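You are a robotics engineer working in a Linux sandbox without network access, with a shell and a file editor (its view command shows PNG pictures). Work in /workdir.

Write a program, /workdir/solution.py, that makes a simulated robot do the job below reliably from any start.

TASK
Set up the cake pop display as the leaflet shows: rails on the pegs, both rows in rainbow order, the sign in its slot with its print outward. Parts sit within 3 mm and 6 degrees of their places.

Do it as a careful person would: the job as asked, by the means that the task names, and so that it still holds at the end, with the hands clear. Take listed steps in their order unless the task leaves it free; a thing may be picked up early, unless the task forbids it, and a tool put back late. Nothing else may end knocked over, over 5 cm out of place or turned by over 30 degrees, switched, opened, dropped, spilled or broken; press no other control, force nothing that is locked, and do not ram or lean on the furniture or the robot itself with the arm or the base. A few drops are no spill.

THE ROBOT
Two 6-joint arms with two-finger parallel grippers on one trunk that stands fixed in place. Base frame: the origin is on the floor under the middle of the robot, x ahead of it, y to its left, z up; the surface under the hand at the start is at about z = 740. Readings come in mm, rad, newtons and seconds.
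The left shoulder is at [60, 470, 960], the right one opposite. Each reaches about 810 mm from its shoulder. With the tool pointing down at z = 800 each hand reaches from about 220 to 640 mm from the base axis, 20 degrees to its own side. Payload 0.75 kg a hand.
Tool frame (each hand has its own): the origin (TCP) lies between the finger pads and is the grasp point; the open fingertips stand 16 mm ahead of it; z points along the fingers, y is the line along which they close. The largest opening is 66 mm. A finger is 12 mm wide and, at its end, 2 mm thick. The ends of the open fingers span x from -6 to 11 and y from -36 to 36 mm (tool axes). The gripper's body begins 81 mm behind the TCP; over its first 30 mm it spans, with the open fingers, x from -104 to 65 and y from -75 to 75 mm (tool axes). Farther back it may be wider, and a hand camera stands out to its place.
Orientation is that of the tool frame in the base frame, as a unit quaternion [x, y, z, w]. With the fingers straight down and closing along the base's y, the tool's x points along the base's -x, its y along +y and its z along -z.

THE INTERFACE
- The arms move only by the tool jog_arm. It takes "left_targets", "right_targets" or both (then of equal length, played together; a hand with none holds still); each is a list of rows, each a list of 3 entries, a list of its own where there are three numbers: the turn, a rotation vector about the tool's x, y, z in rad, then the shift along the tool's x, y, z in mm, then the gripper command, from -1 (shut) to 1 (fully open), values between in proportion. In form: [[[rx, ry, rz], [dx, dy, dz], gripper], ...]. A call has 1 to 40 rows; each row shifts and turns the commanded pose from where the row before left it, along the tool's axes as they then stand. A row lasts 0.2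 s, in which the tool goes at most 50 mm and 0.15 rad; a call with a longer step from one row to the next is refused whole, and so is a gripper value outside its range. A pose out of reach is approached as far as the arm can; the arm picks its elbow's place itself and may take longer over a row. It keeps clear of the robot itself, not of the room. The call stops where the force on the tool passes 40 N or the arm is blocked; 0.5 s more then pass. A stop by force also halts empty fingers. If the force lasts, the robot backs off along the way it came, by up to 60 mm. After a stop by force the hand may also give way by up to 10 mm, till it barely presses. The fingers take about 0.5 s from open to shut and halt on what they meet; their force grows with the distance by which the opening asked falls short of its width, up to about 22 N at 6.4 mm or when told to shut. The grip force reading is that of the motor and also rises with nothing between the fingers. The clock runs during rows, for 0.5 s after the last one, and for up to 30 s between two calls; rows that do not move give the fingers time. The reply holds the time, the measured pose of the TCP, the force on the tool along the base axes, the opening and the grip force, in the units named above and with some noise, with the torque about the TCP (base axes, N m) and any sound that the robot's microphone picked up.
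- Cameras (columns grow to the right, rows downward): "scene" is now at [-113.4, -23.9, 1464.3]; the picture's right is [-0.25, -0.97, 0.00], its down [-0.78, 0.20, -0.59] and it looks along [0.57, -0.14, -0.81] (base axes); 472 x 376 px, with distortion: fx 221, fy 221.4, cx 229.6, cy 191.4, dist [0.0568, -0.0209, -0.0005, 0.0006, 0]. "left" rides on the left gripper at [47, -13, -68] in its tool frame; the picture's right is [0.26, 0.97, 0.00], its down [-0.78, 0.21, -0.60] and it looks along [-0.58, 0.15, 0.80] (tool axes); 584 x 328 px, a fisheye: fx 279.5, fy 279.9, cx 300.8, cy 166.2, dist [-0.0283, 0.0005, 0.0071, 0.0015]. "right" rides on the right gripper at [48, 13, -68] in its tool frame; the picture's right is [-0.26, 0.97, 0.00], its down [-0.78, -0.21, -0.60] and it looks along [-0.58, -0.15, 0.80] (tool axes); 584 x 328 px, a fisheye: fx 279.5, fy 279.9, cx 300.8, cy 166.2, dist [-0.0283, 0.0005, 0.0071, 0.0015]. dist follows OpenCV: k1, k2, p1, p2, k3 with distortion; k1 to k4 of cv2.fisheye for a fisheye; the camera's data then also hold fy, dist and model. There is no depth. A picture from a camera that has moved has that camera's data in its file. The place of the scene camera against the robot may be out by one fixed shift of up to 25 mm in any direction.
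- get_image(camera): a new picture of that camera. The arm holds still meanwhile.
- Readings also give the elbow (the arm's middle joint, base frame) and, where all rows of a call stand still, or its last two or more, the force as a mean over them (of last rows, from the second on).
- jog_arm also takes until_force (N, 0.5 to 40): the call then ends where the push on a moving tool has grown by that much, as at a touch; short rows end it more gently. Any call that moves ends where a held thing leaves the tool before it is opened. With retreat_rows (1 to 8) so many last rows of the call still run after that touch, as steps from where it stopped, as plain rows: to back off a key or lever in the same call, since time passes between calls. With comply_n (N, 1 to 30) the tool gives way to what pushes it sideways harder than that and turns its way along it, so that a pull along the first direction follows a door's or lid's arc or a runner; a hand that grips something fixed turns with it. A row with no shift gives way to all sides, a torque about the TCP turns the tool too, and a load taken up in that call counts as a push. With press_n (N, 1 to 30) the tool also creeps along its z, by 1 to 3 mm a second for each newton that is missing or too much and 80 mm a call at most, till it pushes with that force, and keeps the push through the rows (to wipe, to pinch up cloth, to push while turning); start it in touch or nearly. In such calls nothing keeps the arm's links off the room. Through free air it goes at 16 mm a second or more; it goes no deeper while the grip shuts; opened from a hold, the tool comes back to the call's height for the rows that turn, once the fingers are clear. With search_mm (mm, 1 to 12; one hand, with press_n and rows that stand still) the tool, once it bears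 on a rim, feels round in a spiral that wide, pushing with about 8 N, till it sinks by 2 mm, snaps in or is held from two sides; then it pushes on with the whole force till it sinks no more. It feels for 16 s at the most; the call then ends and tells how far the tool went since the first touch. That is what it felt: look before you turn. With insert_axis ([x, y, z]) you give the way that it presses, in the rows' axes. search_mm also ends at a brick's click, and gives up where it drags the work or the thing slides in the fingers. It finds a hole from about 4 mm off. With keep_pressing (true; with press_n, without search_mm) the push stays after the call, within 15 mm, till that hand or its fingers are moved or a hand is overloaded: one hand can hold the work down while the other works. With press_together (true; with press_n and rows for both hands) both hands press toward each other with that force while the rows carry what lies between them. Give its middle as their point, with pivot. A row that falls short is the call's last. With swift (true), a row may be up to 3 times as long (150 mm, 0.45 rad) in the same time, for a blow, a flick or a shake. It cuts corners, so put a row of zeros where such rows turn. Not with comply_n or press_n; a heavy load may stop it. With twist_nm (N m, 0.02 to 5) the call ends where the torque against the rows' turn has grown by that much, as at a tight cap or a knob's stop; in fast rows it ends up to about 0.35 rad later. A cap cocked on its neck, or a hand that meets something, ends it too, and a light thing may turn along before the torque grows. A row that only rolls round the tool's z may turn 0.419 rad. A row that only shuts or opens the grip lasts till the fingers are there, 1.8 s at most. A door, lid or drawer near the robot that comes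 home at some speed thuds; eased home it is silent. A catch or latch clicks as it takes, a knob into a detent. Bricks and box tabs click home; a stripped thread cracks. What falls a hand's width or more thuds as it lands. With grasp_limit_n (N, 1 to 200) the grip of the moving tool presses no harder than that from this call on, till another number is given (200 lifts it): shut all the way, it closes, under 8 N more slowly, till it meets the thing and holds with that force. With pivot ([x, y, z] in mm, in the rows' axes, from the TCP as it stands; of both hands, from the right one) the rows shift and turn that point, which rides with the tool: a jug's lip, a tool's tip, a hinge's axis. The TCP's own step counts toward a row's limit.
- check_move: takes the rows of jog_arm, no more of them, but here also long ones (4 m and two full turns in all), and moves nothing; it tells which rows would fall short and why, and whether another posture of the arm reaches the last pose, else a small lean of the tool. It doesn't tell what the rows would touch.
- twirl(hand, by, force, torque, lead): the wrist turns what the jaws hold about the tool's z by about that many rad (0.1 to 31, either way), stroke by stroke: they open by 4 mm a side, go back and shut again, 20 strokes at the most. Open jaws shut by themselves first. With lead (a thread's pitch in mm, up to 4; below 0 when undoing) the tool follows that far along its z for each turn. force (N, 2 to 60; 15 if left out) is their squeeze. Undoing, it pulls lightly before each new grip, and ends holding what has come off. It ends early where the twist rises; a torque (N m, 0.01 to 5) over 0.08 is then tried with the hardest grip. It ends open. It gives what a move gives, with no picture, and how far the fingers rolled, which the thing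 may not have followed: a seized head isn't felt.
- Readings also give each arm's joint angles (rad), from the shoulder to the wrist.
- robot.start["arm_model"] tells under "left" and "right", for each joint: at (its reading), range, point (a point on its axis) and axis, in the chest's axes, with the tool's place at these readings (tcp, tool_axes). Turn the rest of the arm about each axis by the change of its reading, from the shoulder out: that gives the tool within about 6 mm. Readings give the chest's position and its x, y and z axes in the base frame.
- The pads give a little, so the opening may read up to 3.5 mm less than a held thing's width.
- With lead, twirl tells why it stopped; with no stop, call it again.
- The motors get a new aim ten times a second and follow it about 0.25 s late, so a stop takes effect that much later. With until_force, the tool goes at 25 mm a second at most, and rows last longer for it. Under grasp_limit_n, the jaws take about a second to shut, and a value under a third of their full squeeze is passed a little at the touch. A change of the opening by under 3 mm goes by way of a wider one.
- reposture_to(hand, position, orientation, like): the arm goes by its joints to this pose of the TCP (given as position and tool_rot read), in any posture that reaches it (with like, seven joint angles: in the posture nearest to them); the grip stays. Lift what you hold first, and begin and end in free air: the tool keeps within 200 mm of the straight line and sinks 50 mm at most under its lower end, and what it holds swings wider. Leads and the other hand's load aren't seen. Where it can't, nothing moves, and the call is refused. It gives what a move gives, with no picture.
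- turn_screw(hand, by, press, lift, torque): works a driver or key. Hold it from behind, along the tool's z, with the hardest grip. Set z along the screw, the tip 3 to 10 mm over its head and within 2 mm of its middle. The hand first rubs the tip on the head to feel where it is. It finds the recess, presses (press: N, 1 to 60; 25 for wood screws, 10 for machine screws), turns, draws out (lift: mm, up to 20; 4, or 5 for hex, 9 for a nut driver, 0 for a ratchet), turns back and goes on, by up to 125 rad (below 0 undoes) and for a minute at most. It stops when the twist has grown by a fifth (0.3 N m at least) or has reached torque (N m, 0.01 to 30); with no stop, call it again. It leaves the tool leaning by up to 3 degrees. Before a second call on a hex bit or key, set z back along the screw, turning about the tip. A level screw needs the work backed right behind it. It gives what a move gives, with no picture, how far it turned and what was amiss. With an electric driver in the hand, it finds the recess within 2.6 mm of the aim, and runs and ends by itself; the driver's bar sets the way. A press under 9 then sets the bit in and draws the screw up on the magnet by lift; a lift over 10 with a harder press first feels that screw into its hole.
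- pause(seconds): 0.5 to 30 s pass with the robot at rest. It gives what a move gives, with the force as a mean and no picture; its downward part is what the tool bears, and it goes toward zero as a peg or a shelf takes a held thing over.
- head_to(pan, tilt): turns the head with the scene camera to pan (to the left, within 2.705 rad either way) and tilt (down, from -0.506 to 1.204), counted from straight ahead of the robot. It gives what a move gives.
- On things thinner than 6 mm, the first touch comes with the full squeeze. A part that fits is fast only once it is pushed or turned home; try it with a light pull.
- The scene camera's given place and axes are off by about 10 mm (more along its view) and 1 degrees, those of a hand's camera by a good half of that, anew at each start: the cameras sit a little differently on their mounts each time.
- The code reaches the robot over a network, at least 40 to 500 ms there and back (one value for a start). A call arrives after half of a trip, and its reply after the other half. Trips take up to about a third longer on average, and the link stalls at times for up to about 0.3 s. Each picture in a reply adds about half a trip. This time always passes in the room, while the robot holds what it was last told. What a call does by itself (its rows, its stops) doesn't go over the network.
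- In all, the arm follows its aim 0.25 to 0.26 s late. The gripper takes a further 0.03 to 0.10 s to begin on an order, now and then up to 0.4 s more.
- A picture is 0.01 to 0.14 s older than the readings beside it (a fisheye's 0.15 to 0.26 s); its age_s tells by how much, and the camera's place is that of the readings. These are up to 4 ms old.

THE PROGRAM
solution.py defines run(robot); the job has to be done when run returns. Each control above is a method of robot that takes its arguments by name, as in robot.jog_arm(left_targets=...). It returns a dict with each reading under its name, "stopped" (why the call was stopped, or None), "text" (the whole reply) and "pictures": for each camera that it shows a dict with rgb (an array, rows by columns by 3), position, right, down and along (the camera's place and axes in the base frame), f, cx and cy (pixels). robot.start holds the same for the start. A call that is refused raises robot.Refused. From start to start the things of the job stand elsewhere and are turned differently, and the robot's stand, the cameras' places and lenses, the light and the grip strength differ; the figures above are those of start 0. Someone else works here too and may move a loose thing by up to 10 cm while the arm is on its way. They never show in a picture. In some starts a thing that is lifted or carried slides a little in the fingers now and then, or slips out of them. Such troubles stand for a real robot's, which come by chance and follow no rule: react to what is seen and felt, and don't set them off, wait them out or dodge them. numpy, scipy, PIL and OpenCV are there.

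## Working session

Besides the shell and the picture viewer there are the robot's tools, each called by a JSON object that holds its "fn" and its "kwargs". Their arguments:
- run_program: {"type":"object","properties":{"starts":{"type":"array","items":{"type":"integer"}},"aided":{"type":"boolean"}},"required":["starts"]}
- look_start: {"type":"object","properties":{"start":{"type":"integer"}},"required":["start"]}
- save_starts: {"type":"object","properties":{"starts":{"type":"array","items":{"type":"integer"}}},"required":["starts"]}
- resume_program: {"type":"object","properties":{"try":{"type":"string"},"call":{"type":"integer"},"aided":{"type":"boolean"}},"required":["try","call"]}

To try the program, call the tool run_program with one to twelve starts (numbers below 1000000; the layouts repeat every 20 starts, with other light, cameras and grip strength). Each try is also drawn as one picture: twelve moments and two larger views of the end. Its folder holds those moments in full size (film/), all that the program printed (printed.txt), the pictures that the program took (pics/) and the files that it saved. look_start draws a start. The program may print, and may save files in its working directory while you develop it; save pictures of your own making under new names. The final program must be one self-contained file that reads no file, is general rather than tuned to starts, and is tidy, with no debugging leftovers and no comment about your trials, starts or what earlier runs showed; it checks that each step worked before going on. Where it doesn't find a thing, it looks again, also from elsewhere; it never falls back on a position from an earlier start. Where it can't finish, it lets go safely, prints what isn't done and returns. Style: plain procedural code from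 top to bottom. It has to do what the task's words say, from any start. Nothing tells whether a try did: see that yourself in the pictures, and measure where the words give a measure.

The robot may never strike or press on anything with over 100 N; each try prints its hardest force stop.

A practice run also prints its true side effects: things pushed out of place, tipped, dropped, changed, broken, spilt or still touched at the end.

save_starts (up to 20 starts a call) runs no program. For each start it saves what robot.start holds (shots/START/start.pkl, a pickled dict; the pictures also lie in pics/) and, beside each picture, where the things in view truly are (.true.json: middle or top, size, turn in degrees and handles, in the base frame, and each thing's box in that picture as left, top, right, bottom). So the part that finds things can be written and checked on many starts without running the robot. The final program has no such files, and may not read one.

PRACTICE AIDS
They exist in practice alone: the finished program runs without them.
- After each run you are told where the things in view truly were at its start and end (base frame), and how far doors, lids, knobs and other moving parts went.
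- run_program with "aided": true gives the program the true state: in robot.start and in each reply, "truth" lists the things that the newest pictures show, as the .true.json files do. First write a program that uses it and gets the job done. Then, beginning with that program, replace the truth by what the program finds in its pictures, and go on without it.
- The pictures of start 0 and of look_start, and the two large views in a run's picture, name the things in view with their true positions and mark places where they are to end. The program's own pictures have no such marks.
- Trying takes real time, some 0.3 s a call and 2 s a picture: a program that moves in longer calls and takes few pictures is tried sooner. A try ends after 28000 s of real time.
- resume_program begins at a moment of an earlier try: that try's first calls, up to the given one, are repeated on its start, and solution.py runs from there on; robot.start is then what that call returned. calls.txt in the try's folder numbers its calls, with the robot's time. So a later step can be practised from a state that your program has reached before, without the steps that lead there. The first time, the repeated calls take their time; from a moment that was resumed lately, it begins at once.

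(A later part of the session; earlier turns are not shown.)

View /workdir/runs/014_start63/film.png

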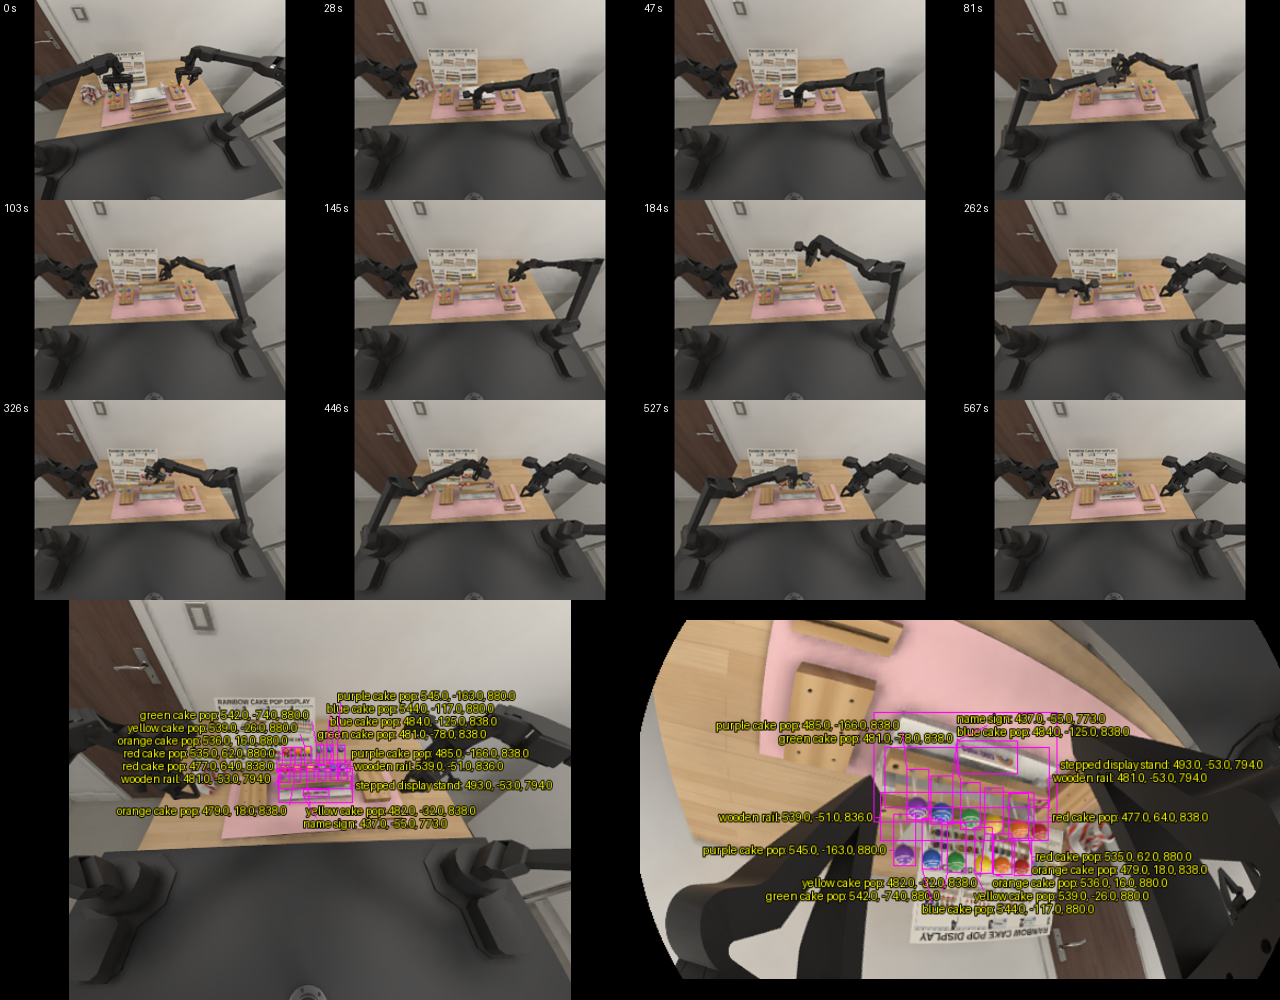

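```bash
cd /workdir/src; wc -l *.py; cat a_head.py b_model.py c_world.py
```

```text
   70 a_head.py
   94 b_model.py
  170 c_world.py
  320 d_see.py
  222 e_find.py
  211 f_plan.py
  106 g_move.py
  520 h_job.py
 1713 total
"""Sets up the cake pop display: rails, back row, front row, sign.

The program keeps a 3-D model of the parts, of the cameras' mounts and of the
arms' errors. Every picture corrects that model along the edges it predicts.
Lengths are in mm; poses are 4 x 4 matrices.
"""
import itertools

import cv2
import numpy as np
from scipy.optimize import linear_sum_assignment
from scipy.spatial.transform import Rotation


def unit(v):
    v = np.asarray(v, float)
    return v / (np.linalg.norm(v, axis=-1, keepdims=True) + 1e-12)


def pose(shift=(0, 0, 0), turn=(0, 0, 0)):
    T = np.eye(4)
    T[:3, :3] = cv2.Rodrigues(np.array(turn, float))[0]
    T[:3, 3] = shift
    return T


def inv(T):
    return np.linalg.inv(T)


def turn_of(T):
    return Rotation.from_matrix(T[:3, :3]).as_rotvec()


def carry(T, points):
    return np.asarray(points, float) @ T[:3, :3].T + T[:3, 3]


def shifted(T, by):
    return pose(by) @ T


def from_axes(axes, position):
    u, _, vt = np.linalg.svd(np.column_stack(axes))
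    T = pose(position)
    T[:3, :3] = u @ vt
    return T


def camera_pose(pic):
    return from_axes([pic["right"], pic["down"], pic["along"]], pic["position"])


def project(pic, P):
    """Pixels of points given in the camera's frame."""
    k = pic["dist"]
    if pic["model"] == "fisheye":
        r = np.hypot(P[..., 0], P[..., 1]) + 1e-9
        a = np.arctan2(r, P[..., 2])
        s = np.minimum(a * a, 2.0)
        gain = a * (1 + s * (k[0] + s * (k[1] + s * (k[2] + s * k[3])))) / r
        x, y = P[..., 0] * gain, P[..., 1] * gain
    else:
        depth = np.maximum(P[..., 2], 1.0)
        a, b = P[..., 0] / depth, P[..., 1] / depth
        s = np.minimum(a * a + b * b, 3.0)
        gain = 1 + s * (k[0] + s * (k[1] + s * k[4]))
        x = a * gain + 2 * k[2] * a * b + k[3] * (s + 2 * a * a)
        y = b * gain + k[2] * (s + 2 * b * b) + 2 * k[3] * a * b
    return np.stack([pic["f"] * x + pic["cx"], pic["fy"] * y + pic["cy"]], -1)


# ---------------------------------------------------------------- the parts
# Each part's origin is the middle of its foot; x points away from the robot.

HANDS = ("left", "right")
CAMERAS = ("scene",) + HANDS
RAINBOW = {"red": (155, 63, 60), "orange": (188, 108, 64), "yellow": (200, 167, 60),
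           "green": (67, 109, 63), "blue": (75, 96, 148), "purple": (107, 70, 121)}
TABLE, DARK = (205, 170, 125), (40, 25, 10)
PINK = ((205, 160, 165), (160, 115, 120))
WOOD = ((200, 163, 118), (135, 98, 70))
WHITE = ((228, 226, 222), (175, 170, 165))
GREY = ((95, 93, 90),) * 2
PRINT = ((135, 90, 115),) * 2
ARCH = ((175, 105, 80),) * 2
BLACK = ((42, 40, 38),) * 2

BOARD_HEIGHT = 748
BALL_HEIGHT, BALL_RADIUS, STICK_RADIUS = 89.5, 14.3, 2.07
WOOD_TOP, HOLE_FLOOR, PEG_Y = 25, 5.5, 142
RAIL_SEATS = {"back": (46.4, 0, 75.3), "front": (-11.6, 0, 33.2)}
SIGN_SEAT = (-56.4, 0, 5)

CORNERS = np.array(list(itertools.product((0, 1), repeat=3)))
EDGES = [(i, i + b) for b in (1, 2, 4) for i in range(8) if not i & b]
FACES = np.array([[i for i in range(8) if bool(i & b) == side] for b in (4, 2, 1) for side in (False, True)])


def box(xs, ys, zs, colours):
    """Eight corners, with the colours of the top and of the sides."""
    spans = np.array([sorted(xs), sorted(ys), sorted(zs)], float)
    return spans[np.arange(3), CORNERS], colours


def arch_slice(low, high):
    """The part of the sign's printed rainbow between two angles."""
    angles = np.array([low, high])[CORNERS[:, 2]]
    return np.c_[-3.05 + 0.15 * CORNERS[:, 0], 33.5 + 17.8 * (2 * CORNERS[:, 1] - 1) * np.cos(angles),
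                 17.3 + 18.2 * np.sin(angles)], ARCH


SHAPES = {
    "board": {"boxes": [box((-160, 160), (-370, 370), (-8, 0), PINK)]},
    "stand": {
        "boxes": [box((-72, 72), (-155, 155), (0, 17.5), WHITE), box((-59.7, -53.1), (-55.7, 55.7), (14, 17.52), GREY)]
        + [box(xs, (s * 131, s * 153), (17.5, top), WHITE)
           for s in (1, -1) for xs, top in (((-34.8, 16.6), 33.2), ((16.6, 69.9), 75.3))],
        "rods": [((x, s * PEG_Y, z), (x, s * PEG_Y, z + 12.5), 3.7, (180, 140, 100))
                 for s in (1, -1) for x, _, z in RAIL_SEATS.values()]},
    "rail": {
        "boxes": [box((-13.9, 13.9), (-154.8, 154.8), (0, WOOD_TOP), WOOD)],
        "spots": [((0, 115 - 46 * i, WOOD_TOP - 1), 2.4) for i in range(6)]
        + [((0, s * PEG_Y, WOOD_TOP - 1.2), 4.3) for s in (1, -1)]},
    "block": {
        "boxes": [box((-85, 85), (-54.5, 54.5), (0, WOOD_TOP), WOOD)],
        "spots": [((x, y, WOOD_TOP - 1), 2.4) for x in (-60, 0, 60) for y in (-30, 30)]},
    "rest": {"boxes": [box((-22, 22), (-66, 66), (0, 16), WOOD)]},
    "sign": {
        "boxes": [box((-3, 3), (-55, 55), (0, 40), (WHITE[0], (215, 208, 203)))]
        + [box((-3.05, -2.9), word, (19.6, 32.8), PRINT) for word in ((9.7, -17.8), (-22, -50.5))]
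        + [arch_slice(low, low + 0.44) for low in (0, 0.44, 0.88)]},
}


def pop_shape(colour):
    ball = (0, 0, BALL_HEIGHT)
    return {"rods": [(ball, ball, BALL_RADIUS, RAINBOW[colour]),
                     ((0, 0, STICK_RADIUS), (0, 0, BALL_HEIGHT - BALL_RADIUS), STICK_RADIUS, (170, 160, 152))]}


def kind_of(name):
    return name.split()[0]


def hole_seats(holder):
    """The poses of pops in a rail or a block, from left to right."""
    return [pose((x, y, HOLE_FLOOR)) for (x, y, _), _ in SHAPES[kind_of(holder)]["spots"][:6]]


FINGER_END = [(16, -1.9, 8.1, 0, 1.3), (-22, -14.8, 15.9, 3.35, 17.4)]
FINGER_HULL = [(17, -2.7, 9, -0.8, 3.5), (-30, -19, 19, 3, 23), (-48, -28, 33, 3, 30), (-64, -28, 32, 4, 30)]
FINGER_ROOT = [(-20, -20, 21, 0, 21)] + FINGER_HULL[1:]


def fingers(gap, cuts):
    """Both fingers in the tool's frame, from cross-sections: z, two x, two y counted from the pad."""
    boxes = []
    for side in (1, -1):
        for front, back in zip(cuts, cuts[1:]):
            corners = [(cut[1 + i], side * (gap / 2 + cut[3 + j]), cut[0])
                       for i in (0, 1) for j in (0, 1) for cut in (back, front)]
            boxes.append((np.array(corners, float), BLACK))
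    return {"boxes": boxes}


# ---------------------------------------------------------------- the model
# A tree of frames. Each has six error terms (turn, shift) in one covariance.

FRAMES = {}
THINGS = []
LOST = []
ARMS = {}
STATE = {}


def new_terms(sigmas):
    n = len(STATE["cov"])
    terms = slice(n, n + len(sigmas))
    STATE["cov"] = np.pad(STATE["cov"], (0, len(sigmas)))
    STATE["cov"][terms, terms] = np.diag(np.square(sigmas))
    return terms


def set_frame(name, parent, local, sigmas=(0,) * 6, shape=None):
    """Puts a frame at a pose in its parent and forgets what was known of its error."""
    if name not in FRAMES:
        FRAMES[name] = {"terms": new_terms(np.zeros(6)), "shape": SHAPES.get(kind_of(name), {})}
    frame = FRAMES[name]
    frame.update(parent=parent, local=local, shape=shape or frame["shape"])
    STATE["cov"][frame["terms"], :] = 0
    STATE["cov"][:, frame["terms"]] = 0
    loosen(name, sigmas)


def loosen(name, sigmas):
    terms = FRAMES[name]["terms"]
    STATE["cov"][terms, terms] += np.diag(np.square(sigmas))


def lineage(name):
    while name:
        yield name
        name = FRAMES[name]["parent"]


def where(name):
    T = np.eye(4)
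    for link in lineage(name):
        T = FRAMES[link]["local"] @ T
    return T


def correct(change):
    for frame in FRAMES.values():
        d = change[frame["terms"]]
        frame["local"] = frame["local"] @ pose(d[3:], d[:3])
    for hand, arm in ARMS.items():
        arm["errors"] = arm["errors"] + change[arm["terms"]].reshape(2, 6)
        FRAMES[hand]["local"] = links(hand, true_joints(hand))[5]


def remember():
    return (STATE["cov"].copy(), {name: dict(frame) for name, frame in FRAMES.items()},
            {hand: arm["errors"] for hand, arm in ARMS.items()})


def restore(memory):
    cov, frames, errors = memory
    STATE["cov"] = np.pad(cov, (0, len(STATE["cov"]) - len(cov)))
    for name, frame in frames.items():
        FRAMES[name].update(frame)
    for hand in HANDS:
        ARMS[hand]["errors"] = errors[hand]


# ---------------------------------------------------------------- the arms
# A joint's true angle is its reading, a fixed offset and a part that wanders with the posture.

JOINTS = [0, 1, 3, 4, 5, 6]
AXES = (2, 1, 1, 2, 1, 2)
OFFSETS = np.array([0.025, 0.018, 0.025, 0.05, 0.04, 0.05])
WANDER = np.array([0.004, 0.005, 0.006, 0.008, 0.008, 0.008])
FRICTION = np.array([0.003, 0.017, 0.007, 0.005, 0.0035, 0.004])


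def spin(axis, angles):
    T = np.tile(np.eye(4), np.shape(angles) + (1, 1))
    i, j = (axis + 1) % 3, (axis + 2) % 3
    T[..., i, i] = T[..., j, j] = np.cos(angles)
    T[..., j, i], T[..., i, j] = np.sin(angles), -np.sin(angles)
    return T


def links(hand, q):
    """The frames of the six joints; the last one is the tool's."""
    upper, fore, wrist = ARMS[hand]["lengths"]
    T, frames = pose(ARMS[hand]["shoulder"]), []
    for j, length in enumerate((0, 0, upper, fore, 0, wrist)):
        T = T @ pose((0, 0, length)) @ spin(AXES[j], q[..., j])
        frames.append(T)
    return frames


def joints_for(hand, T):
    """The joint angles for tool poses. Out of reach, the elbow comes out straight."""
    upper, fore, wrist = ARMS[hand]["lengths"]
    x, y, z = np.moveaxis(T[..., :3, 3] - wrist * T[..., :3, 2] - ARMS[hand]["shoulder"], -1, 0)
    bend = np.arccos(np.clip((x * x + y * y + z * z - upper ** 2 - fore ** 2) / (2 * upper * fore), -1, 1))
    lift = np.arctan2(np.hypot(x, y), z) - np.arctan2(fore * np.sin(bend), upper + fore * np.cos(bend))
    waist = np.arctan2(y, x)
    M = spin(1, -lift - bend) @ spin(2, -waist) @ T
    return np.stack([waist, lift, bend, np.arctan2(M[..., 1, 2], M[..., 0, 2]),
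                     np.arccos(np.clip(M[..., 2, 2], -1, 1)), np.arctan2(M[..., 2, 1], -M[..., 2, 0])], -1)


def true_joints(hand):
    return ARMS[hand]["q"] + ARMS[hand]["errors"].sum(0)


def reach_to(hand, T):
    return np.linalg.norm(T[:2, 3] - ARMS[hand]["shoulder"][:2])


def joint_effects(hand, q, point):
    """For each joint, the turn of the tool and the shift of a point on it."""
    frames = links(hand, q)
    axes = np.array([T[:3, k] for T, k in zip(frames, AXES)])
    return axes, np.cross(axes, [point - T[:3, 3] for T in frames])


def error_jacobian(hand):
    tool = where(hand)
    turns, shifts = joint_effects(hand, true_joints(hand), tool[:3, 3])
    return np.tile(np.hstack([turns @ tool[:3, :3], shifts @ tool[:3, :3]]).T, 2)


def add_arm(hand, start):
    model = start["arm_model"][hand]
    points = np.array(model["point"], float) + start["chest position"]
    tool = from_axes(model["tool_axes"], np.add(model["tcp"], start["chest position"]))
    bones = np.diff([points[1], points[3], points[5], tool[:3, 3]], axis=0)
    arm = ARMS[hand] = {"shoulder": points[1], "lengths": np.linalg.norm(bones, axis=1)}
    q = joints_for(hand, tool)
    turns, shifts = joint_effects(hand, q, tool[:3, 3])
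    signs = np.sign((turns * np.array(model["axis"])[JOINTS]).sum(1))
    terms = new_terms(np.r_[OFFSETS, WANDER])
    arm.update(q=q, aim=q, signs=signs, zero=q - signs * np.array(model["at"])[JOINTS], terms=terms,
               errors=np.zeros((2, 6)), friction=FRICTION, opening=66, gap=66)
    offsets = slice(terms.start, terms.start + 6)
    STATE["cov"][offsets, offsets] = inv(np.diag(OFFSETS ** -2) + shifts @ shifts.T / 5 ** 2)


def arm_shape(hand):
    """The arm's links and the gripper's body in the tool's frame, as far as they hide things."""
    frames = links(hand, true_joints(hand))
    shoulder, elbow, wrist = carry(inv(frames[5]), [T[:3, 3] for T in frames[1:4]])
    return {"boxes": [box((-33, 33), (-82, 82), (-115, -62), BLACK), box((-106, 68), (-36, 36), (-128, -66), BLACK)],
            "rods": [(a, b, 45, BLACK[0]) for a, b in ((shoulder, elbow), (elbow, wrist), (wrist, (0, 0, -140)))]}


def take_readings(reply):
    for hand, arm in ARMS.items():
        q = arm["zero"] + arm["signs"] * np.array(reply[hand + "_joint angles"])[JOINTS]
        tcp = links(hand, q)[5][:3, 3]
        q += np.linalg.pinv(joint_effects(hand, q, tcp)[1].T) @ np.clip(reply[hand + "_position"] - tcp, -1, 1)
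        kept = np.exp(-2 * np.linalg.norm(q - arm["q"]) - 0.02)
        wander = slice(arm["terms"].start + 6, arm["terms"].stop)
        STATE["cov"][wander, :] *= kept
        STATE["cov"][:, wander] *= kept
        STATE["cov"][wander, wander] += np.diag((1 - kept ** 2) * WANDER ** 2)
        arm.update(q=q, gap=reply[hand + "_finger_gap"], errors=arm["errors"] * [[1], [kept]])
        set_frame(hand, None, links(hand, true_joints(hand))[5], shape=fingers(arm["gap"], FINGER_HULL))
        set_frame(hand + " arm", hand, np.eye(4), shape=arm_shape(hand))
```

```bash
cd /workdir/src; cat g_move.py h_job.py | head -420
```

```text
# ---------------------------------------------------------------- moving

SAG = np.array([0, 0.014, 0, 0, 0.001, 0])
STILL = np.array([0.0007, 0.0015, 0.002, 0.002, 0.002, 0.002])


def send(robot, hand, aims, **options):
    """Sends joint aims, one a row."""
    arm = ARMS[hand]
    for first in range(0, len(aims), 40):
        part = np.vstack([arm["aim"], aims[first:first + 40]])
        tools = links(hand, part)[5]
        rows = [[turn_of(step).tolist(), step[:3, 3].tolist(), arm["opening"] / 33 - 1]
                for step in inv(tools[:-1]) @ tools[1:]]
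        reply = robot.jog_arm(**{hand + "_targets": rows}, **options)
        arm["aim"] = part[-1]
        take_readings(reply)
        if reply["stopped"]:
            arm["aim"] = arm["q"] + lead_for(hand, arm["q"], np.zeros(6))
            raise RuntimeError(f"the {hand} arm stopped: {reply['stopped']}")


def paced(hand, aims, pace):
    """Cuts a line of joint aims into rows that start and end gently."""
    tools = links(hand, aims)[5]
    steps = inv(tools[:-1]) @ tools[1:]
    sizes = np.maximum(np.linalg.norm(steps[:, :3, 3], axis=1) / 47,
                       Rotation.from_matrix(steps[:, :3, :3]).magnitude() / 0.14)
    along = np.r_[0, np.cumsum(sizes + 1e-9)]
    for count in itertools.count(1):
        k = np.arange(count)
        rows = np.minimum(np.minimum(0.45 * (k + 1), 0.08 * 2.2 ** np.minimum(k[::-1], 5)), pace)
        if rows.sum() >= along[-1]:
            break
    marks = np.cumsum(rows) * along[-1] / rows.sum()
    return np.column_stack([np.interp(marks, along, column) for column in aims.T])


def lead_for(hand, q, way):
    """How far the aim has to lead joints that go this way. The shoulder's load grows with the reach."""
    lead = way * ARMS[hand]["friction"] - SAG
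    lead[1] += (0.01 * way[1] - 0.026) * (reach_to(hand, links(hand, q)[5]) / 600 - 1)
    return lead


def drive(robot, hand, path, pace=1.0, in_air=True):
    """Follows true joint angles. What is missed in free air corrects the next aims."""
    arm = ARMS[hand]
    path = np.vstack([arm["q"], path - arm["errors"].sum(0)])
    aims = [arm["aim"]]
    for a, b in zip(path, path[1:]):
        way = np.sign(b - a) * (abs(b - a) > STILL)
        aims += list(np.linspace(a + lead_for(hand, a, way), b + lead_for(hand, b, way), 16))
    send(robot, hand, paced(hand, np.array(aims), pace))
    note("drive", hand, path[0], path[-1], arm["q"], arm["aim"], way, in_air, SAG, arm["friction"])  #DEV
    if in_air:
        miss = np.clip(arm["q"] - path[-1], -0.03, 0.03)
        arm["aim"] = arm["aim"] + 0.35 * miss
        arm["friction"] = np.clip(arm["friction"] - 0.06 * way * miss, 0.6 * FRICTION, 2 * FRICTION)


def glide(robot, hand, goal, pace=0.4, in_air=True):
    """A short straight move of the tool."""
    start = where(hand)
    step = inv(start) @ goal
    path = joints_for(hand, np.array([start @ pose(part * step[:3, 3], part * turn_of(step)) for part in (0.5, 1)]))
    if path[:, 2].min() - ARMS[hand]["errors"][0, 2] < 0.15:
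        raise RuntimeError(f"out of the {hand} hand's reach")
    drive(robot, hand, path, pace, in_air)


def nudge(robot, hand, point, shift, in_air=True):
    """A fine shift of a point on the tool. The wrist, whose joints stick and jump, is left alone."""
    drive(robot, hand, shift_joints(hand, true_joints(hand), point, shift), 0.4, in_air)


def travel(robot, hand, goal):
    if abs(goal - true_joints(hand)).max() > 0.06:
        drive(robot, hand, plan_travel(hand, goal))


def set_opening(robot, hand, opening, **options):
    ARMS[hand]["opening"] = opening
    send(robot, hand, np.array([ARMS[hand]["aim"]] * 2), **options)


def park(robot, hand):
    """Takes a hand to its side of the board, from where its camera sees the whole job."""
    side = 1 if hand == "left" else -1
    if not held_by(hand):
        ARMS[hand]["opening"] = 66
    goal = np.array([-0.85 * side, -0.35, 1.9, 0, 1.25, 0]) + ARMS[hand]["errors"].sum(0)
    if THINGS:
        travel(robot, hand, goal)
    else:
        drive(robot, hand, goal)


def take_lookout(robot, hand, goal, opening):
    """Points a free hand's camera at a place, if there is room for that."""
    lookout = plan_lookout(hand, goal)
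    if lookout is not None and not held_by(hand):
        ARMS[hand]["opening"] = opening
        travel(robot, hand, lookout)


# ---------------------------------------------------------------- looking

CREEP = (0.0002, 0.0002, 0.0007, 0.12, 0.12, 0.02)
SWAY = (0.006, 0.006, 0, 0, 0, 0.02)
SEEN = 0.45


def unsettle(name, turn, shift):
    """Allows for a part having moved: in the fingers about the grip, else on what it stands on."""
    frame = FRAMES[name]
    if frame["parent"] in HANDS:
        tool = inv(frame["local"])
        about_grip = np.zeros((6, 6))
        about_grip[:3, :3] = about_grip[3:, 3:] = tool[:3, :3]
        about_grip[3:, :3] = np.cross(carry(tool, (3, 0, 8)), tool[:3, :3].T).T
        about_grip *= (0.35 * turn, turn, 0.35 * turn, shift, shift / 2, shift)
        STATE["cov"][frame["terms"], frame["terms"]] += about_grip @ about_grip.T
    elif kind_of(name) == "pop":
        loosen(name, (turn / 2, turn / 2, 0, 0, 0, shift / 2))
    else:
        loosen(name, (0, 0, turn / 2, shift, shift, 0))


def look(robot, camera, *wanted):
    """Corrects the model with a new picture, in which the wanted things have to be found."""
    pic = picture(robot, camera)
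    held = held_by("left") + held_by("right")
    for name in THINGS:
        if name in held:
            unsettle(name, 0.008, 0.3)
        else:
            loosen(name, SWAY if kind_of(name) == "pop" else CREEP)
    held_pops = [name for name in held if kind_of(name) == "pop"]
    names = [name for name in THINGS if name not in held_pops]
    memory = remember()
    snapshot(camera, wanted)  #DEV
    shares = align(pic, names, held_pops)
    missing = [name for name in wanted if shares.get(name, 1) < SEEN]
    if missing:
        note("missing", camera, {name: round(shares[name], 2) for name in missing})  #DEV
        restore(memory)
        doubtful = [name for name in names if set(lineage(name)) & set(missing)]
        align(pic, [name for name in names if name not in doubtful], held_pops + doubtful)
        for name in missing:
            unsettle(name, 0.08, 6)
        align(pic, doubtful, held_pops)
        shares = align(pic, names, held_pops)
        missing = [name for name in wanted if shares.get(name, 1) < SEEN + 0.1 * (name in missing)]
    note("look", camera, {name: round(shares.get(name, 1), 2) for name in wanted}, shares)  #DEV
    if missing:
        restore(memory)
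        raise RuntimeError(f"{', '.join(missing)} not seen where expected")
    for name in set(held_pops) & set(held_by(camera)):
        find_ball(pic, name)
    return dict(pic, shares=shares)


def align_all(pics):
    return [align(pic, THINGS) for pic in pics]


def first_survey(robot):
    for hand in HANDS:
        park(robot, hand)
    for pan, tilt in ((-0.05, 0.92), (0.15, 0.8), (-0.25, 1.0), (0.0, 1.1)):
        robot.head_to(pan=pan, tilt=tilt)
        memory = remember()
        pics = [picture(robot, camera) for camera in CAMERAS]
        snapshot("right", ())  #DEV
        if find_everything(pics[0]):
            align_all(pics[1:])
            if sort_pops(pics):
                align_all(pics[1:])
                return True
        restore(memory)
    return False


def lose(name):
    """Takes a part out of the model; only its last place is kept."""
    set_frame(name, "board", inv(where("board")) @ where(name))
    THINGS.remove(name)
    LOST.append(name)


def regain(robot, name):
    """Searches for a lost part from where the hands are, then from nearer to its last place."""
    for nearer in (False, True):
        for hand in HANDS * nearer:
            take_lookout(robot, hand, pose((*where(name)[:2, 3], BOARD_HEIGHT + 40)), 66)
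        pics = [look(robot, camera) for camera in CAMERAS]
        if find_lost_pop(pics, name) if kind_of(name) == "pop" else find_lost_bar(pics, name):
            LOST.remove(name)
            THINGS.append(name)
            align_all(pics)
            break
    note("regain", name, name in THINGS, FRAMES[name]["parent"], where(name)[:3, 3].round())  #DEV
    for hand in HANDS:
        park(robot, hand)


def survey(robot):
    """With both arms out of the way, checks every part and finds again whatever has been moved or has fallen."""
    for hand in HANDS:
        park(robot, hand)
    pic = picture(robot, "scene")
    snapshot("scene", ())  #DEV
    on_board = [name for name in LOOSE if name in THINGS and FRAMES[name]["parent"] == "board"]
    memory = remember()
    shares = align(pic, THINGS)
    moved = [name for name in on_board if shares[name] < SEEN]
    note("survey", moved, {name: round(shares[name], 2) for name in on_board})  #DEV
    restore(memory)
    for name in moved:
        find(pic, name, 128, 128, 0.6, [other for other in on_board if other not in moved])
    views = [align(pic, THINGS)]
    parts = [name for name in THINGS if kind_of(name) in HANDLING and FRAMES[name]["parent"] not in HANDS]
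    for name in parts:
        unsettle(name, 0.04 * (kind_of(name) == "pop"), 0.5)
    views += [look(robot, hand)["shares"] for hand in HANDS]
    note("views", {name: [round(shares[name], 2) for shares in views] for name in parts})  #DEV
    for name in parts:
        if np.mean([shares[name] for shares in views]) < 0.42:
            lose(name)
    note("lost", LOST)  #DEV
    for name in list(LOST):
        regain(robot, name)


# ---------------------------------------------------------------- taking and placing

HOVER = 5


def close_in(robot, hand, name, grip, within):
    """Takes the open fingers to a pose on a part and corrects them till a picture shows them there."""
    glide(robot, hand, where(name) @ grip)
    seen = False
    for attempt in range(14):
        miss = carry(where(name) @ grip, PAD) - carry(where(hand), PAD)
        note("grip miss", miss.round(1))  #DEV
        if np.linalg.norm(miss @ where(hand)[:3, :3] / within) > 1 + 0.1 * attempt:
            nudge(robot, hand, PAD, miss)
            seen = False
        elif seen:
            return
        else:
            look(robot, hand, name)
            seen = True
    raise RuntimeError(f"the fingers don't get round {name}")


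def comes_loose(robot, name, holder, seat):
    """Eases a held pop upright and half out of its hole. If a rail comes along, both are let down again."""
    hand, middle = FRAMES[name]["parent"], carry(where(holder) @ seat, (0, 0, 10))
    lean = np.cross(unit(carry(where(name), (0, 0, BALL_HEIGHT)) - middle), (0, 0, 1))
    upright = pose(middle, lean) @ pose(-middle) @ where(hand)
    for lift in (2, 11):
        glide(robot, hand, shifted(upright, (0, 0, lift)), in_air=False)
        note("ease", (where(hand)[:3, 3] - upright[:3, 3]).round(1), (1000 * turn_of(where(hand) @ inv(upright))).round(), (1000 * lean).round())  #DEV
    if kind_of(holder) != "rail":
        return True
    memory, height = remember(), FRAMES[holder]["local"][2, 3]
    loosen(holder, (0.03, 0.03, 0, 1, 1, 4))
    look(robot, hand)
    rise = FRAMES[holder]["local"][2, 3] - height
    note("rise", round(rise, 1))  #DEV
    restore(memory)
    if rise > 3.5:
        glide(robot, hand, upright, in_air=False)
    return rise <= 3.5


def pick(robot, name, hand, grip, opening):
    handling = HANDLING[kind_of(name)]
    park(robot, other_hand(hand))
    ARMS[hand]["opening"] = opening
    travel(robot, hand, joints_for(hand, where(name) @ grip @ pose((0, 0, -STAND_OFF))))
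    if kind_of(name) == "pop":
        loosen(name, IN_HOLE)
    look(robot, hand, name)
    if opening - handling["width"] < 20:
        close_in(robot, hand, name, grip @ pose((0, 0, -26)), (4, (opening - handling["width"]) / 7, 4))
    else:
        glide(robot, hand, where(name) @ grip @ pose((0, 0, -26)))
    close_in(robot, hand, name, grip, (2, 2, 2))
    before = inv(where(hand)) @ where(name)
    set_opening(robot, hand, 0, grasp_limit_n=handling["force"])
    note("gap", ARMS[hand]["gap"])  #DEV
    if not holds(hand, name):
        set_opening(robot, hand, opening)
        withdraw(robot, hand)
        raise RuntimeError(f"{name} is not in the fingers")
    holder, seat = FRAMES[name]["taken from"] = FRAMES[name]["parent"], FRAMES[name]["local"]
    set_frame(name, hand, shifted(before, (0, -carry(before @ grip, PAD)[1], 0)))
    unsettle(name, 0.04, 1.5)
    clear = where(hand)[2, 3] + handling["depth"] + 15
    if kind_of(name) == "pop" and not comes_loose(robot, name, holder, seat):
        set_opening(robot, hand, opening)
        set_frame(name, holder, seat, IN_HOLE)
        withdraw(robot, hand)
        raise RuntimeError(f"{name} jams in its hole")
    glide(robot, hand, shifted(where(hand), (0, 0, clear - where(hand)[2, 3])), in_air=False)
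    check_grip(name)


def holds(hand, name):
    return -4.5 < ARMS[hand]["gap"] - HANDLING[kind_of(name)]["width"] < 4


def check_grip(name):
    """Makes sure that a part is still in the hand."""
    if not holds(FRAMES[name]["parent"], name):
        lose(name)
        raise RuntimeError(f"{name} has left the fingers")


def withdraw(robot, hand):
    nudge(robot, hand, PAD, -STAND_OFF * where(hand)[:3, 2])


def misses(name, goal, at=None):
    """How far the points of a part that must fit are from their goals."""
    keys = HANDLING[kind_of(name)]["keys"]
    return carry(goal, keys) - carry(where(name) if at is None else at, keys)


def base_of(name):
    """What stands on the board and bears a thing."""
    return list(lineage(name))[-2]


def watch(robot, name, holder, cameras):
    """Looks at a held part over its seat. Gives whether the end that has to go in could be made out."""
    check_grip(name)
    pic = look(robot, cameras[0], name, base_of(holder))
    for camera in cameras[1:]:
        look(robot, camera)
    level = where(holder)[2, 3] + WOOD_TOP
    return kind_of(name) != "pop" or find_tip(pic, name, level, 4.5) or find_tip(pic, name, level, 24)


def seek_tip(robot, name, holder, cameras):
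    """Watches a held part, and moves a pop across the rail till its stick's end shows against the wood."""
    for across in (0, -13, 26):
        if across:
            note("seek", across)  #DEV
            nudge(robot, FRAMES[name]["parent"], FRAMES[name]["local"][:3, 3], (across, 0, 3))
        if watch(robot, name, holder, cameras):
            return
    raise RuntimeError(f"the stick of {name} can't be made out")


def line_up(robot, name, holder, mouth, cameras):
    """Brings a held part to rest where the shoulder alone will let it down into the mouth of its seat."""
    frame, hand = FRAMES[name], FRAMES[name]["parent"]
    seen = watch(robot, name, holder, cameras)
    for attempt in range(30):
        goal, foot, slack = where(holder) @ mouth, frame["local"][:3, 3], 1 + 0.04 * attempt
        q = let_down(hand, true_joints(hand), foot, goal[2, 3])
        landing, height = links(hand, q)[5] @ frame["local"], where(name)[2, 3] - goal[2, 3]
        miss = misses(name, goal, landing)
        skew, lean = miss - miss.mean(0), np.linalg.norm(goal[:3, 2] - landing[:3, 2])
        note("line", attempt, np.r_[miss.mean(0)[:2], height].round(1), skew[0].round(1), round(lean, 3))  #DEV
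        if lean > 0.03 * slack or (abs(skew) > np.array((0.6, 0.6, 1.2)) * slack).any():
            q = joints_for(hand, goal @ inv(frame["local"]))
        elif np.linalg.norm(miss.mean(0)) > 0.65 * slack or abs(height - HOVER) > 2.5:
            q = shift_joints(hand, q, foot, miss.mean(0))
        elif seen:
            return
        else:
            seek_tip(robot, name, holder, cameras)
            seen = True
            continue
        if q[2] - ARMS[hand]["errors"][0, 2] < 0.15:
            break
        drive(robot, hand, let_down(hand, q, foot, goal[2, 3] + HOVER), 0.4)
        seen = False
    raise RuntimeError(f"{name} could not be lined up")


def slides_home(robot, name, holder, mouth, cameras):
    """Opens the fingers just enough to guide the sign. Gives whether it slid down its slot; if not, grips again."""
    hand = FRAMES[name]["parent"]
    set_opening(robot, hand, HANDLING[name]["leave"])
    loosen(name, (0.02, 0.06, 0, 0.5, 0.5, 5))
    look(robot, cameras[0], name)
    note("slid", misses(name, where(holder) @ mouth).round(1))  #DEV
    if misses(name, where(holder) @ mouth)[:, 2].mean() > 4:
        return True
    set_opening(robot, hand, 0)
    loosen(name, (0.02, 0.06, 0.02, 1, 0.5, 1))
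    return False


def goes_home(robot, name, holder, release, cameras):
    """Takes a part on to the bottom of its seat and lets go if it got there. Gives whether it did."""
    hand = FRAMES[name]["parent"]
    grasped = carry(inv(FRAMES[name]["local"]), PAD)
    nudge(robot, hand, PAD, carry(where(holder) @ release, grasped) - carry(where(name), grasped), in_air=False)
    unsettle(name, 0.02, 1)
    watch(robot, name, holder, cameras[:1])
    note("down", misses(name, where(holder) @ release).round(1))  #DEV
    if misses(name, where(holder) @ release)[:, 2].min() < 9 - HANDLING[kind_of(name)]["depth"]:
        return False
    set_opening(robot, hand, HANDLING[kind_of(name)]["leave"])
    return True


def goes_in(robot, name, holder, mouth, release, cameras):
    """Lets a lined-up part down a little, and all the way if it entered. If it didn't, it is lifted again."""
    hand, handling = FRAMES[name]["parent"], HANDLING[kind_of(name)]
```

```bash
cd /workdir/src; cat g_move.py h_job.py | tail -n +419
```

```text
    """Lets a lined-up part down a little, and all the way if it entered. If it didn't, it is lifted again."""
    hand, handling = FRAMES[name]["parent"], HANDLING[kind_of(name)]
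    foot, level = FRAMES[name]["local"][:3, 3], (where(holder) @ mouth)[2, 3]
    for bite in handling["bite"] + np.array([0, 3, 6]):
        drive(robot, hand, let_down(hand, true_joints(hand), foot, level - bite), 0.3, in_air=False)
        if where(name)[2, 3] < level - handling["bite"] + 2.8:
            break
    unsettle(name, 0.02, 1)
    seen = watch(robot, name, holder, cameras)
    miss = misses(name, where(holder) @ mouth)
    depth, aside = miss[:, 2].min(), abs(miss[:, :2]).max()
    note("bite", miss.round(1), seen)  #DEV
    if name == "sign":
        if depth > -3 and aside < 3.5 and slides_home(robot, name, holder, mouth, cameras):
            return True
    elif seen and depth > 3.2 and aside < 2.5 and goes_home(robot, name, holder, release, cameras):
        return True
    drive(robot, hand, let_down(hand, true_joints(hand), foot, level + HOVER + 2), 0.4, in_air=False)
    unsettle(name, 0.02, 1)
    return False


def carry_over(robot, name, holder, mouth):
    """Takes a held part over its seat, which is checked from higher up. Gives the cameras that watch it."""
    frame, hand = FRAMES[name], FRAMES[name]["parent"]
    near, cameras = shifted(mouth, (0, 0, 13)), [hand]
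    q = joints_for(hand, where(holder) @ near @ inv(frame["local"]))
    travel(robot, hand, shift_joints(hand, q, frame["local"][:3, 3], (0, 0, HANDLING[kind_of(name)]["over"])))
    check_grip(name)
    unsettle(name, 0.04, 1.5)
    if kind_of(name) != "pop":
        cameras.insert(0, other_hand(hand))
        take_lookout(robot, cameras[0], where(holder) @ mouth, 16)
        check_grip(name)
    look(robot, cameras[0], name, base_of(holder))
    travel(robot, hand, joints_for(hand, where(holder) @ near @ inv(frame["local"])))
    unsettle(name, 0.02, 1)
    return cameras


def turn_costs(name, goal):
    """The cost of setting a held part down at a pose, for each of its equivalent turns."""
    frame, handling = FRAMES[name], HANDLING[kind_of(name)]
    return grip_costs(frame["parent"], name, goal @ handling["release"], inv(frame["local"])[None], handling["leave"])[0]


def place(robot, name, holder, seat):
    frame, handling = FRAMES[name], HANDLING[kind_of(name)]
    hand, release = frame["parent"], seat @ handling["release"]
    mouth = shifted(release, (0, 0, handling["depth"] - handling["release"][2, 3]))
    turn = handling["turns"][turn_costs(name, where(holder) @ seat).argmin()]
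    set_frame(name, hand, frame["local"] @ spin(2, -turn))
    cameras = carry_over(robot, name, holder, mouth)
    for _ in range(7):
        line_up(robot, name, holder, mouth, cameras)
        if goes_in(robot, name, holder, mouth, release, cameras):
            break
    else:
        raise RuntimeError(f"{name} does not go in")
    set_frame(name, holder, seat, IN_HOLE if kind_of(name) == "pop" else IN_SLOT)
    loosen(name, (0.02 * (name == "sign"), 0, 0, 0, 0, 3 * (kind_of(name) != "pop")))
    withdraw(robot, hand)
    look(robot, cameras[0], name)
    note("seated", misses(name, where(holder) @ seat).round(1), turn_of(frame["local"]).round(3))  #DEV


def set_down(robot, name):
    """Lays a held part on the board. How it comes to lie is left to the next survey."""
    hand, tool = FRAMES[name]["parent"], plan_set_down(name)
    travel(robot, hand, joints_for(hand, shifted(tool, (0, 0, 20))))
    glide(robot, hand, tool, in_air=False)
    set_opening(robot, hand, HANDLING[kind_of(name)]["take"][0])
    lose(name)
    withdraw(robot, hand)


# ---------------------------------------------------------------- the job


def in_place(name, holder, seat):
    """A part that is in the fingers, on something else or lost is not in place."""
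    miss = np.linalg.norm(misses(name, where(holder) @ seat), axis=1).max()
    return FRAMES[name]["parent"] == holder and miss < (9 if kind_of(name) == "pop" else 3)


def rail_of(row):
    return next((name for name in ("rail 1", "rail 2") if in_place(name, "stand", pose(RAIL_SEATS[row]))), None)


def nearest_hand(name):
    return min(HANDS, key=lambda hand: reach_to(hand, where(name)))


def open_moves():
    """The moves that are left of the first unfinished step, the most urgent first: part, holder and seat."""
    for row in ("front", "back"):
        if not rail_of(row):
            spare = [name for name in THINGS if kind_of(name) == "rail" and name not in map(rail_of, RAIL_SEATS)]
            spare.sort(key=lambda name: (FRAMES[name]["parent"] == "board", where(name)[0, 3]))
            return [(name, "stand", pose(RAIL_SEATS[row])) for name in spare if "rail" not in map(kind_of, LOST)]
    spare = [name for name in THINGS + LOST if kind_of(name) == "pop"]
    for row in ("back", "front"):
        rail, moves = rail_of(row), []
        for colour, seat in zip(RAINBOW, hole_seats(rail)):
            goal = where(rail) @ seat
            name = min((name for name in spare if colour in name),
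                       key=lambda name: (not in_place(name, rail, seat), name in LOST,
                                         kind_of(FRAMES[name]["parent"]) == "block", reach_to(nearest_hand(name), goal)))
            spare.remove(name)
            if name in THINGS and not in_place(name, rail, seat):
                hand = nearest_hand(name)
                rank = (kind_of(FRAMES[name]["parent"]) == "block", hand != STATE.get("busy"), -reach_to(hand, goal))
                moves.append((rank, (name, rail, seat)))
        if moves:
            return [move for _, move in sorted(moves, key=lambda ranked: ranked[0])]
    move = ("sign", "stand", pose(SIGN_SEAT))
    return [] if "sign" in LOST or in_place(*move) else [move]


def free_holes():
    """The rails' empty holes, first those that both hands reach best."""
    holes = empty_holes([rail for rail in map(rail_of, RAIL_SEATS) if rail])
    return sorted(holes, key=lambda hole: max(reach_to(hand, where(hole[0]) @ hole[1]) for hand in HANDS))


def next_move(robot):
    """Takes a part to its seat, or a pop that no one hand gets there to a hole half way."""
    moves = open_moves()
    for name in held_by("left") + held_by("right"):
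        goals = [goal for part, *goal in moves if part == name]
        if kind_of(name) == "pop":
            holder, seat = FRAMES[name]["taken from"]
            goals += free_holes() + [(holder, pose(seat[:3, 3]))]
        for holder, seat in goals:
            if np.isfinite(turn_costs(name, where(holder) @ seat).min()):
                place(robot, name, holder, seat)
                return
        set_down(robot, name)
        raise RuntimeError(f"the place of {name} is out of reach with this grip")
    for name, *goal in moves:
        for holder, seat in [goal] + (free_holes() if kind_of(name) == "pop" else []):
            plan = plan_grip(name, where(holder) @ seat)
            if plan:
                STATE["busy"] = plan[0]
                note("bring", name, holder, seat[:3, 3], STATE["plan"])  #DEV
                pick(robot, name, *plan)
                return
    raise RuntimeError(f"no hand can bring {moves[0][0]} to its place")


def back_off(robot):
    """Lifts what the hands hold straight out of whatever it is in."""
    for hand in HANDS:
        for name in held_by(hand):
            check_grip(name)
            nudge(robot, hand, FRAMES[name]["local"][:3, 3], (0, 0, 12), in_air=False)
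            glide(robot, hand, shifted(where(hand), (0, 0, 20)), in_air=False)


def let_go(robot):
    """Puts back or lays down what the hands still hold, and takes them out of the way."""
    for hand, put_back in itertools.product(HANDS, (True, False)):
        try:
            for name in held_by(hand):
                check_grip(name)
                holder, seat = FRAMES[name]["taken from"]
                if put_back and kind_of(name) == "pop":
                    place(robot, name, holder, pose(seat[:3, 3]))
                else:
                    set_down(robot, name)
            park(robot, hand)
        except (RuntimeError, robot.Refused) as trouble:
            print("While letting go:", trouble)


def left_undone():
    undone = []
    for row in ("back", "front"):
        rail = rail_of(row)
        if rail:
            undone += [f"the {colour} pop of the {row} row" for colour, seat in zip(RAINBOW, hole_seats(rail))
                       if not any(colour in name and in_place(name, rail, seat) for name in THINGS)]
        else:
            undone.append(f"the {row} rail with its row")
    return undone + ["the sign"] * (not in_place("sign", "stand", pose(SIGN_SEAT)))


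def run(robot):
    new_model(robot.start)
    if not first_survey(robot):
        print("Not done: the whole job; the parts were not found.")
        return
    for attempt in range(10):
        try:
            if attempt:
                back_off(robot)
                survey(robot)
            while open_moves():
                next_move(robot)
            survey(robot)
            if not open_moves():
                break
        except (RuntimeError, robot.Refused) as trouble:
            print("Looking again:", trouble)
            note("trouble", str(trouble))  #DEV
    let_go(robot)
    undone = left_undone()
    print("Not done: " + ", ".join(undone) + "." if undone else "The display is set up.")
```

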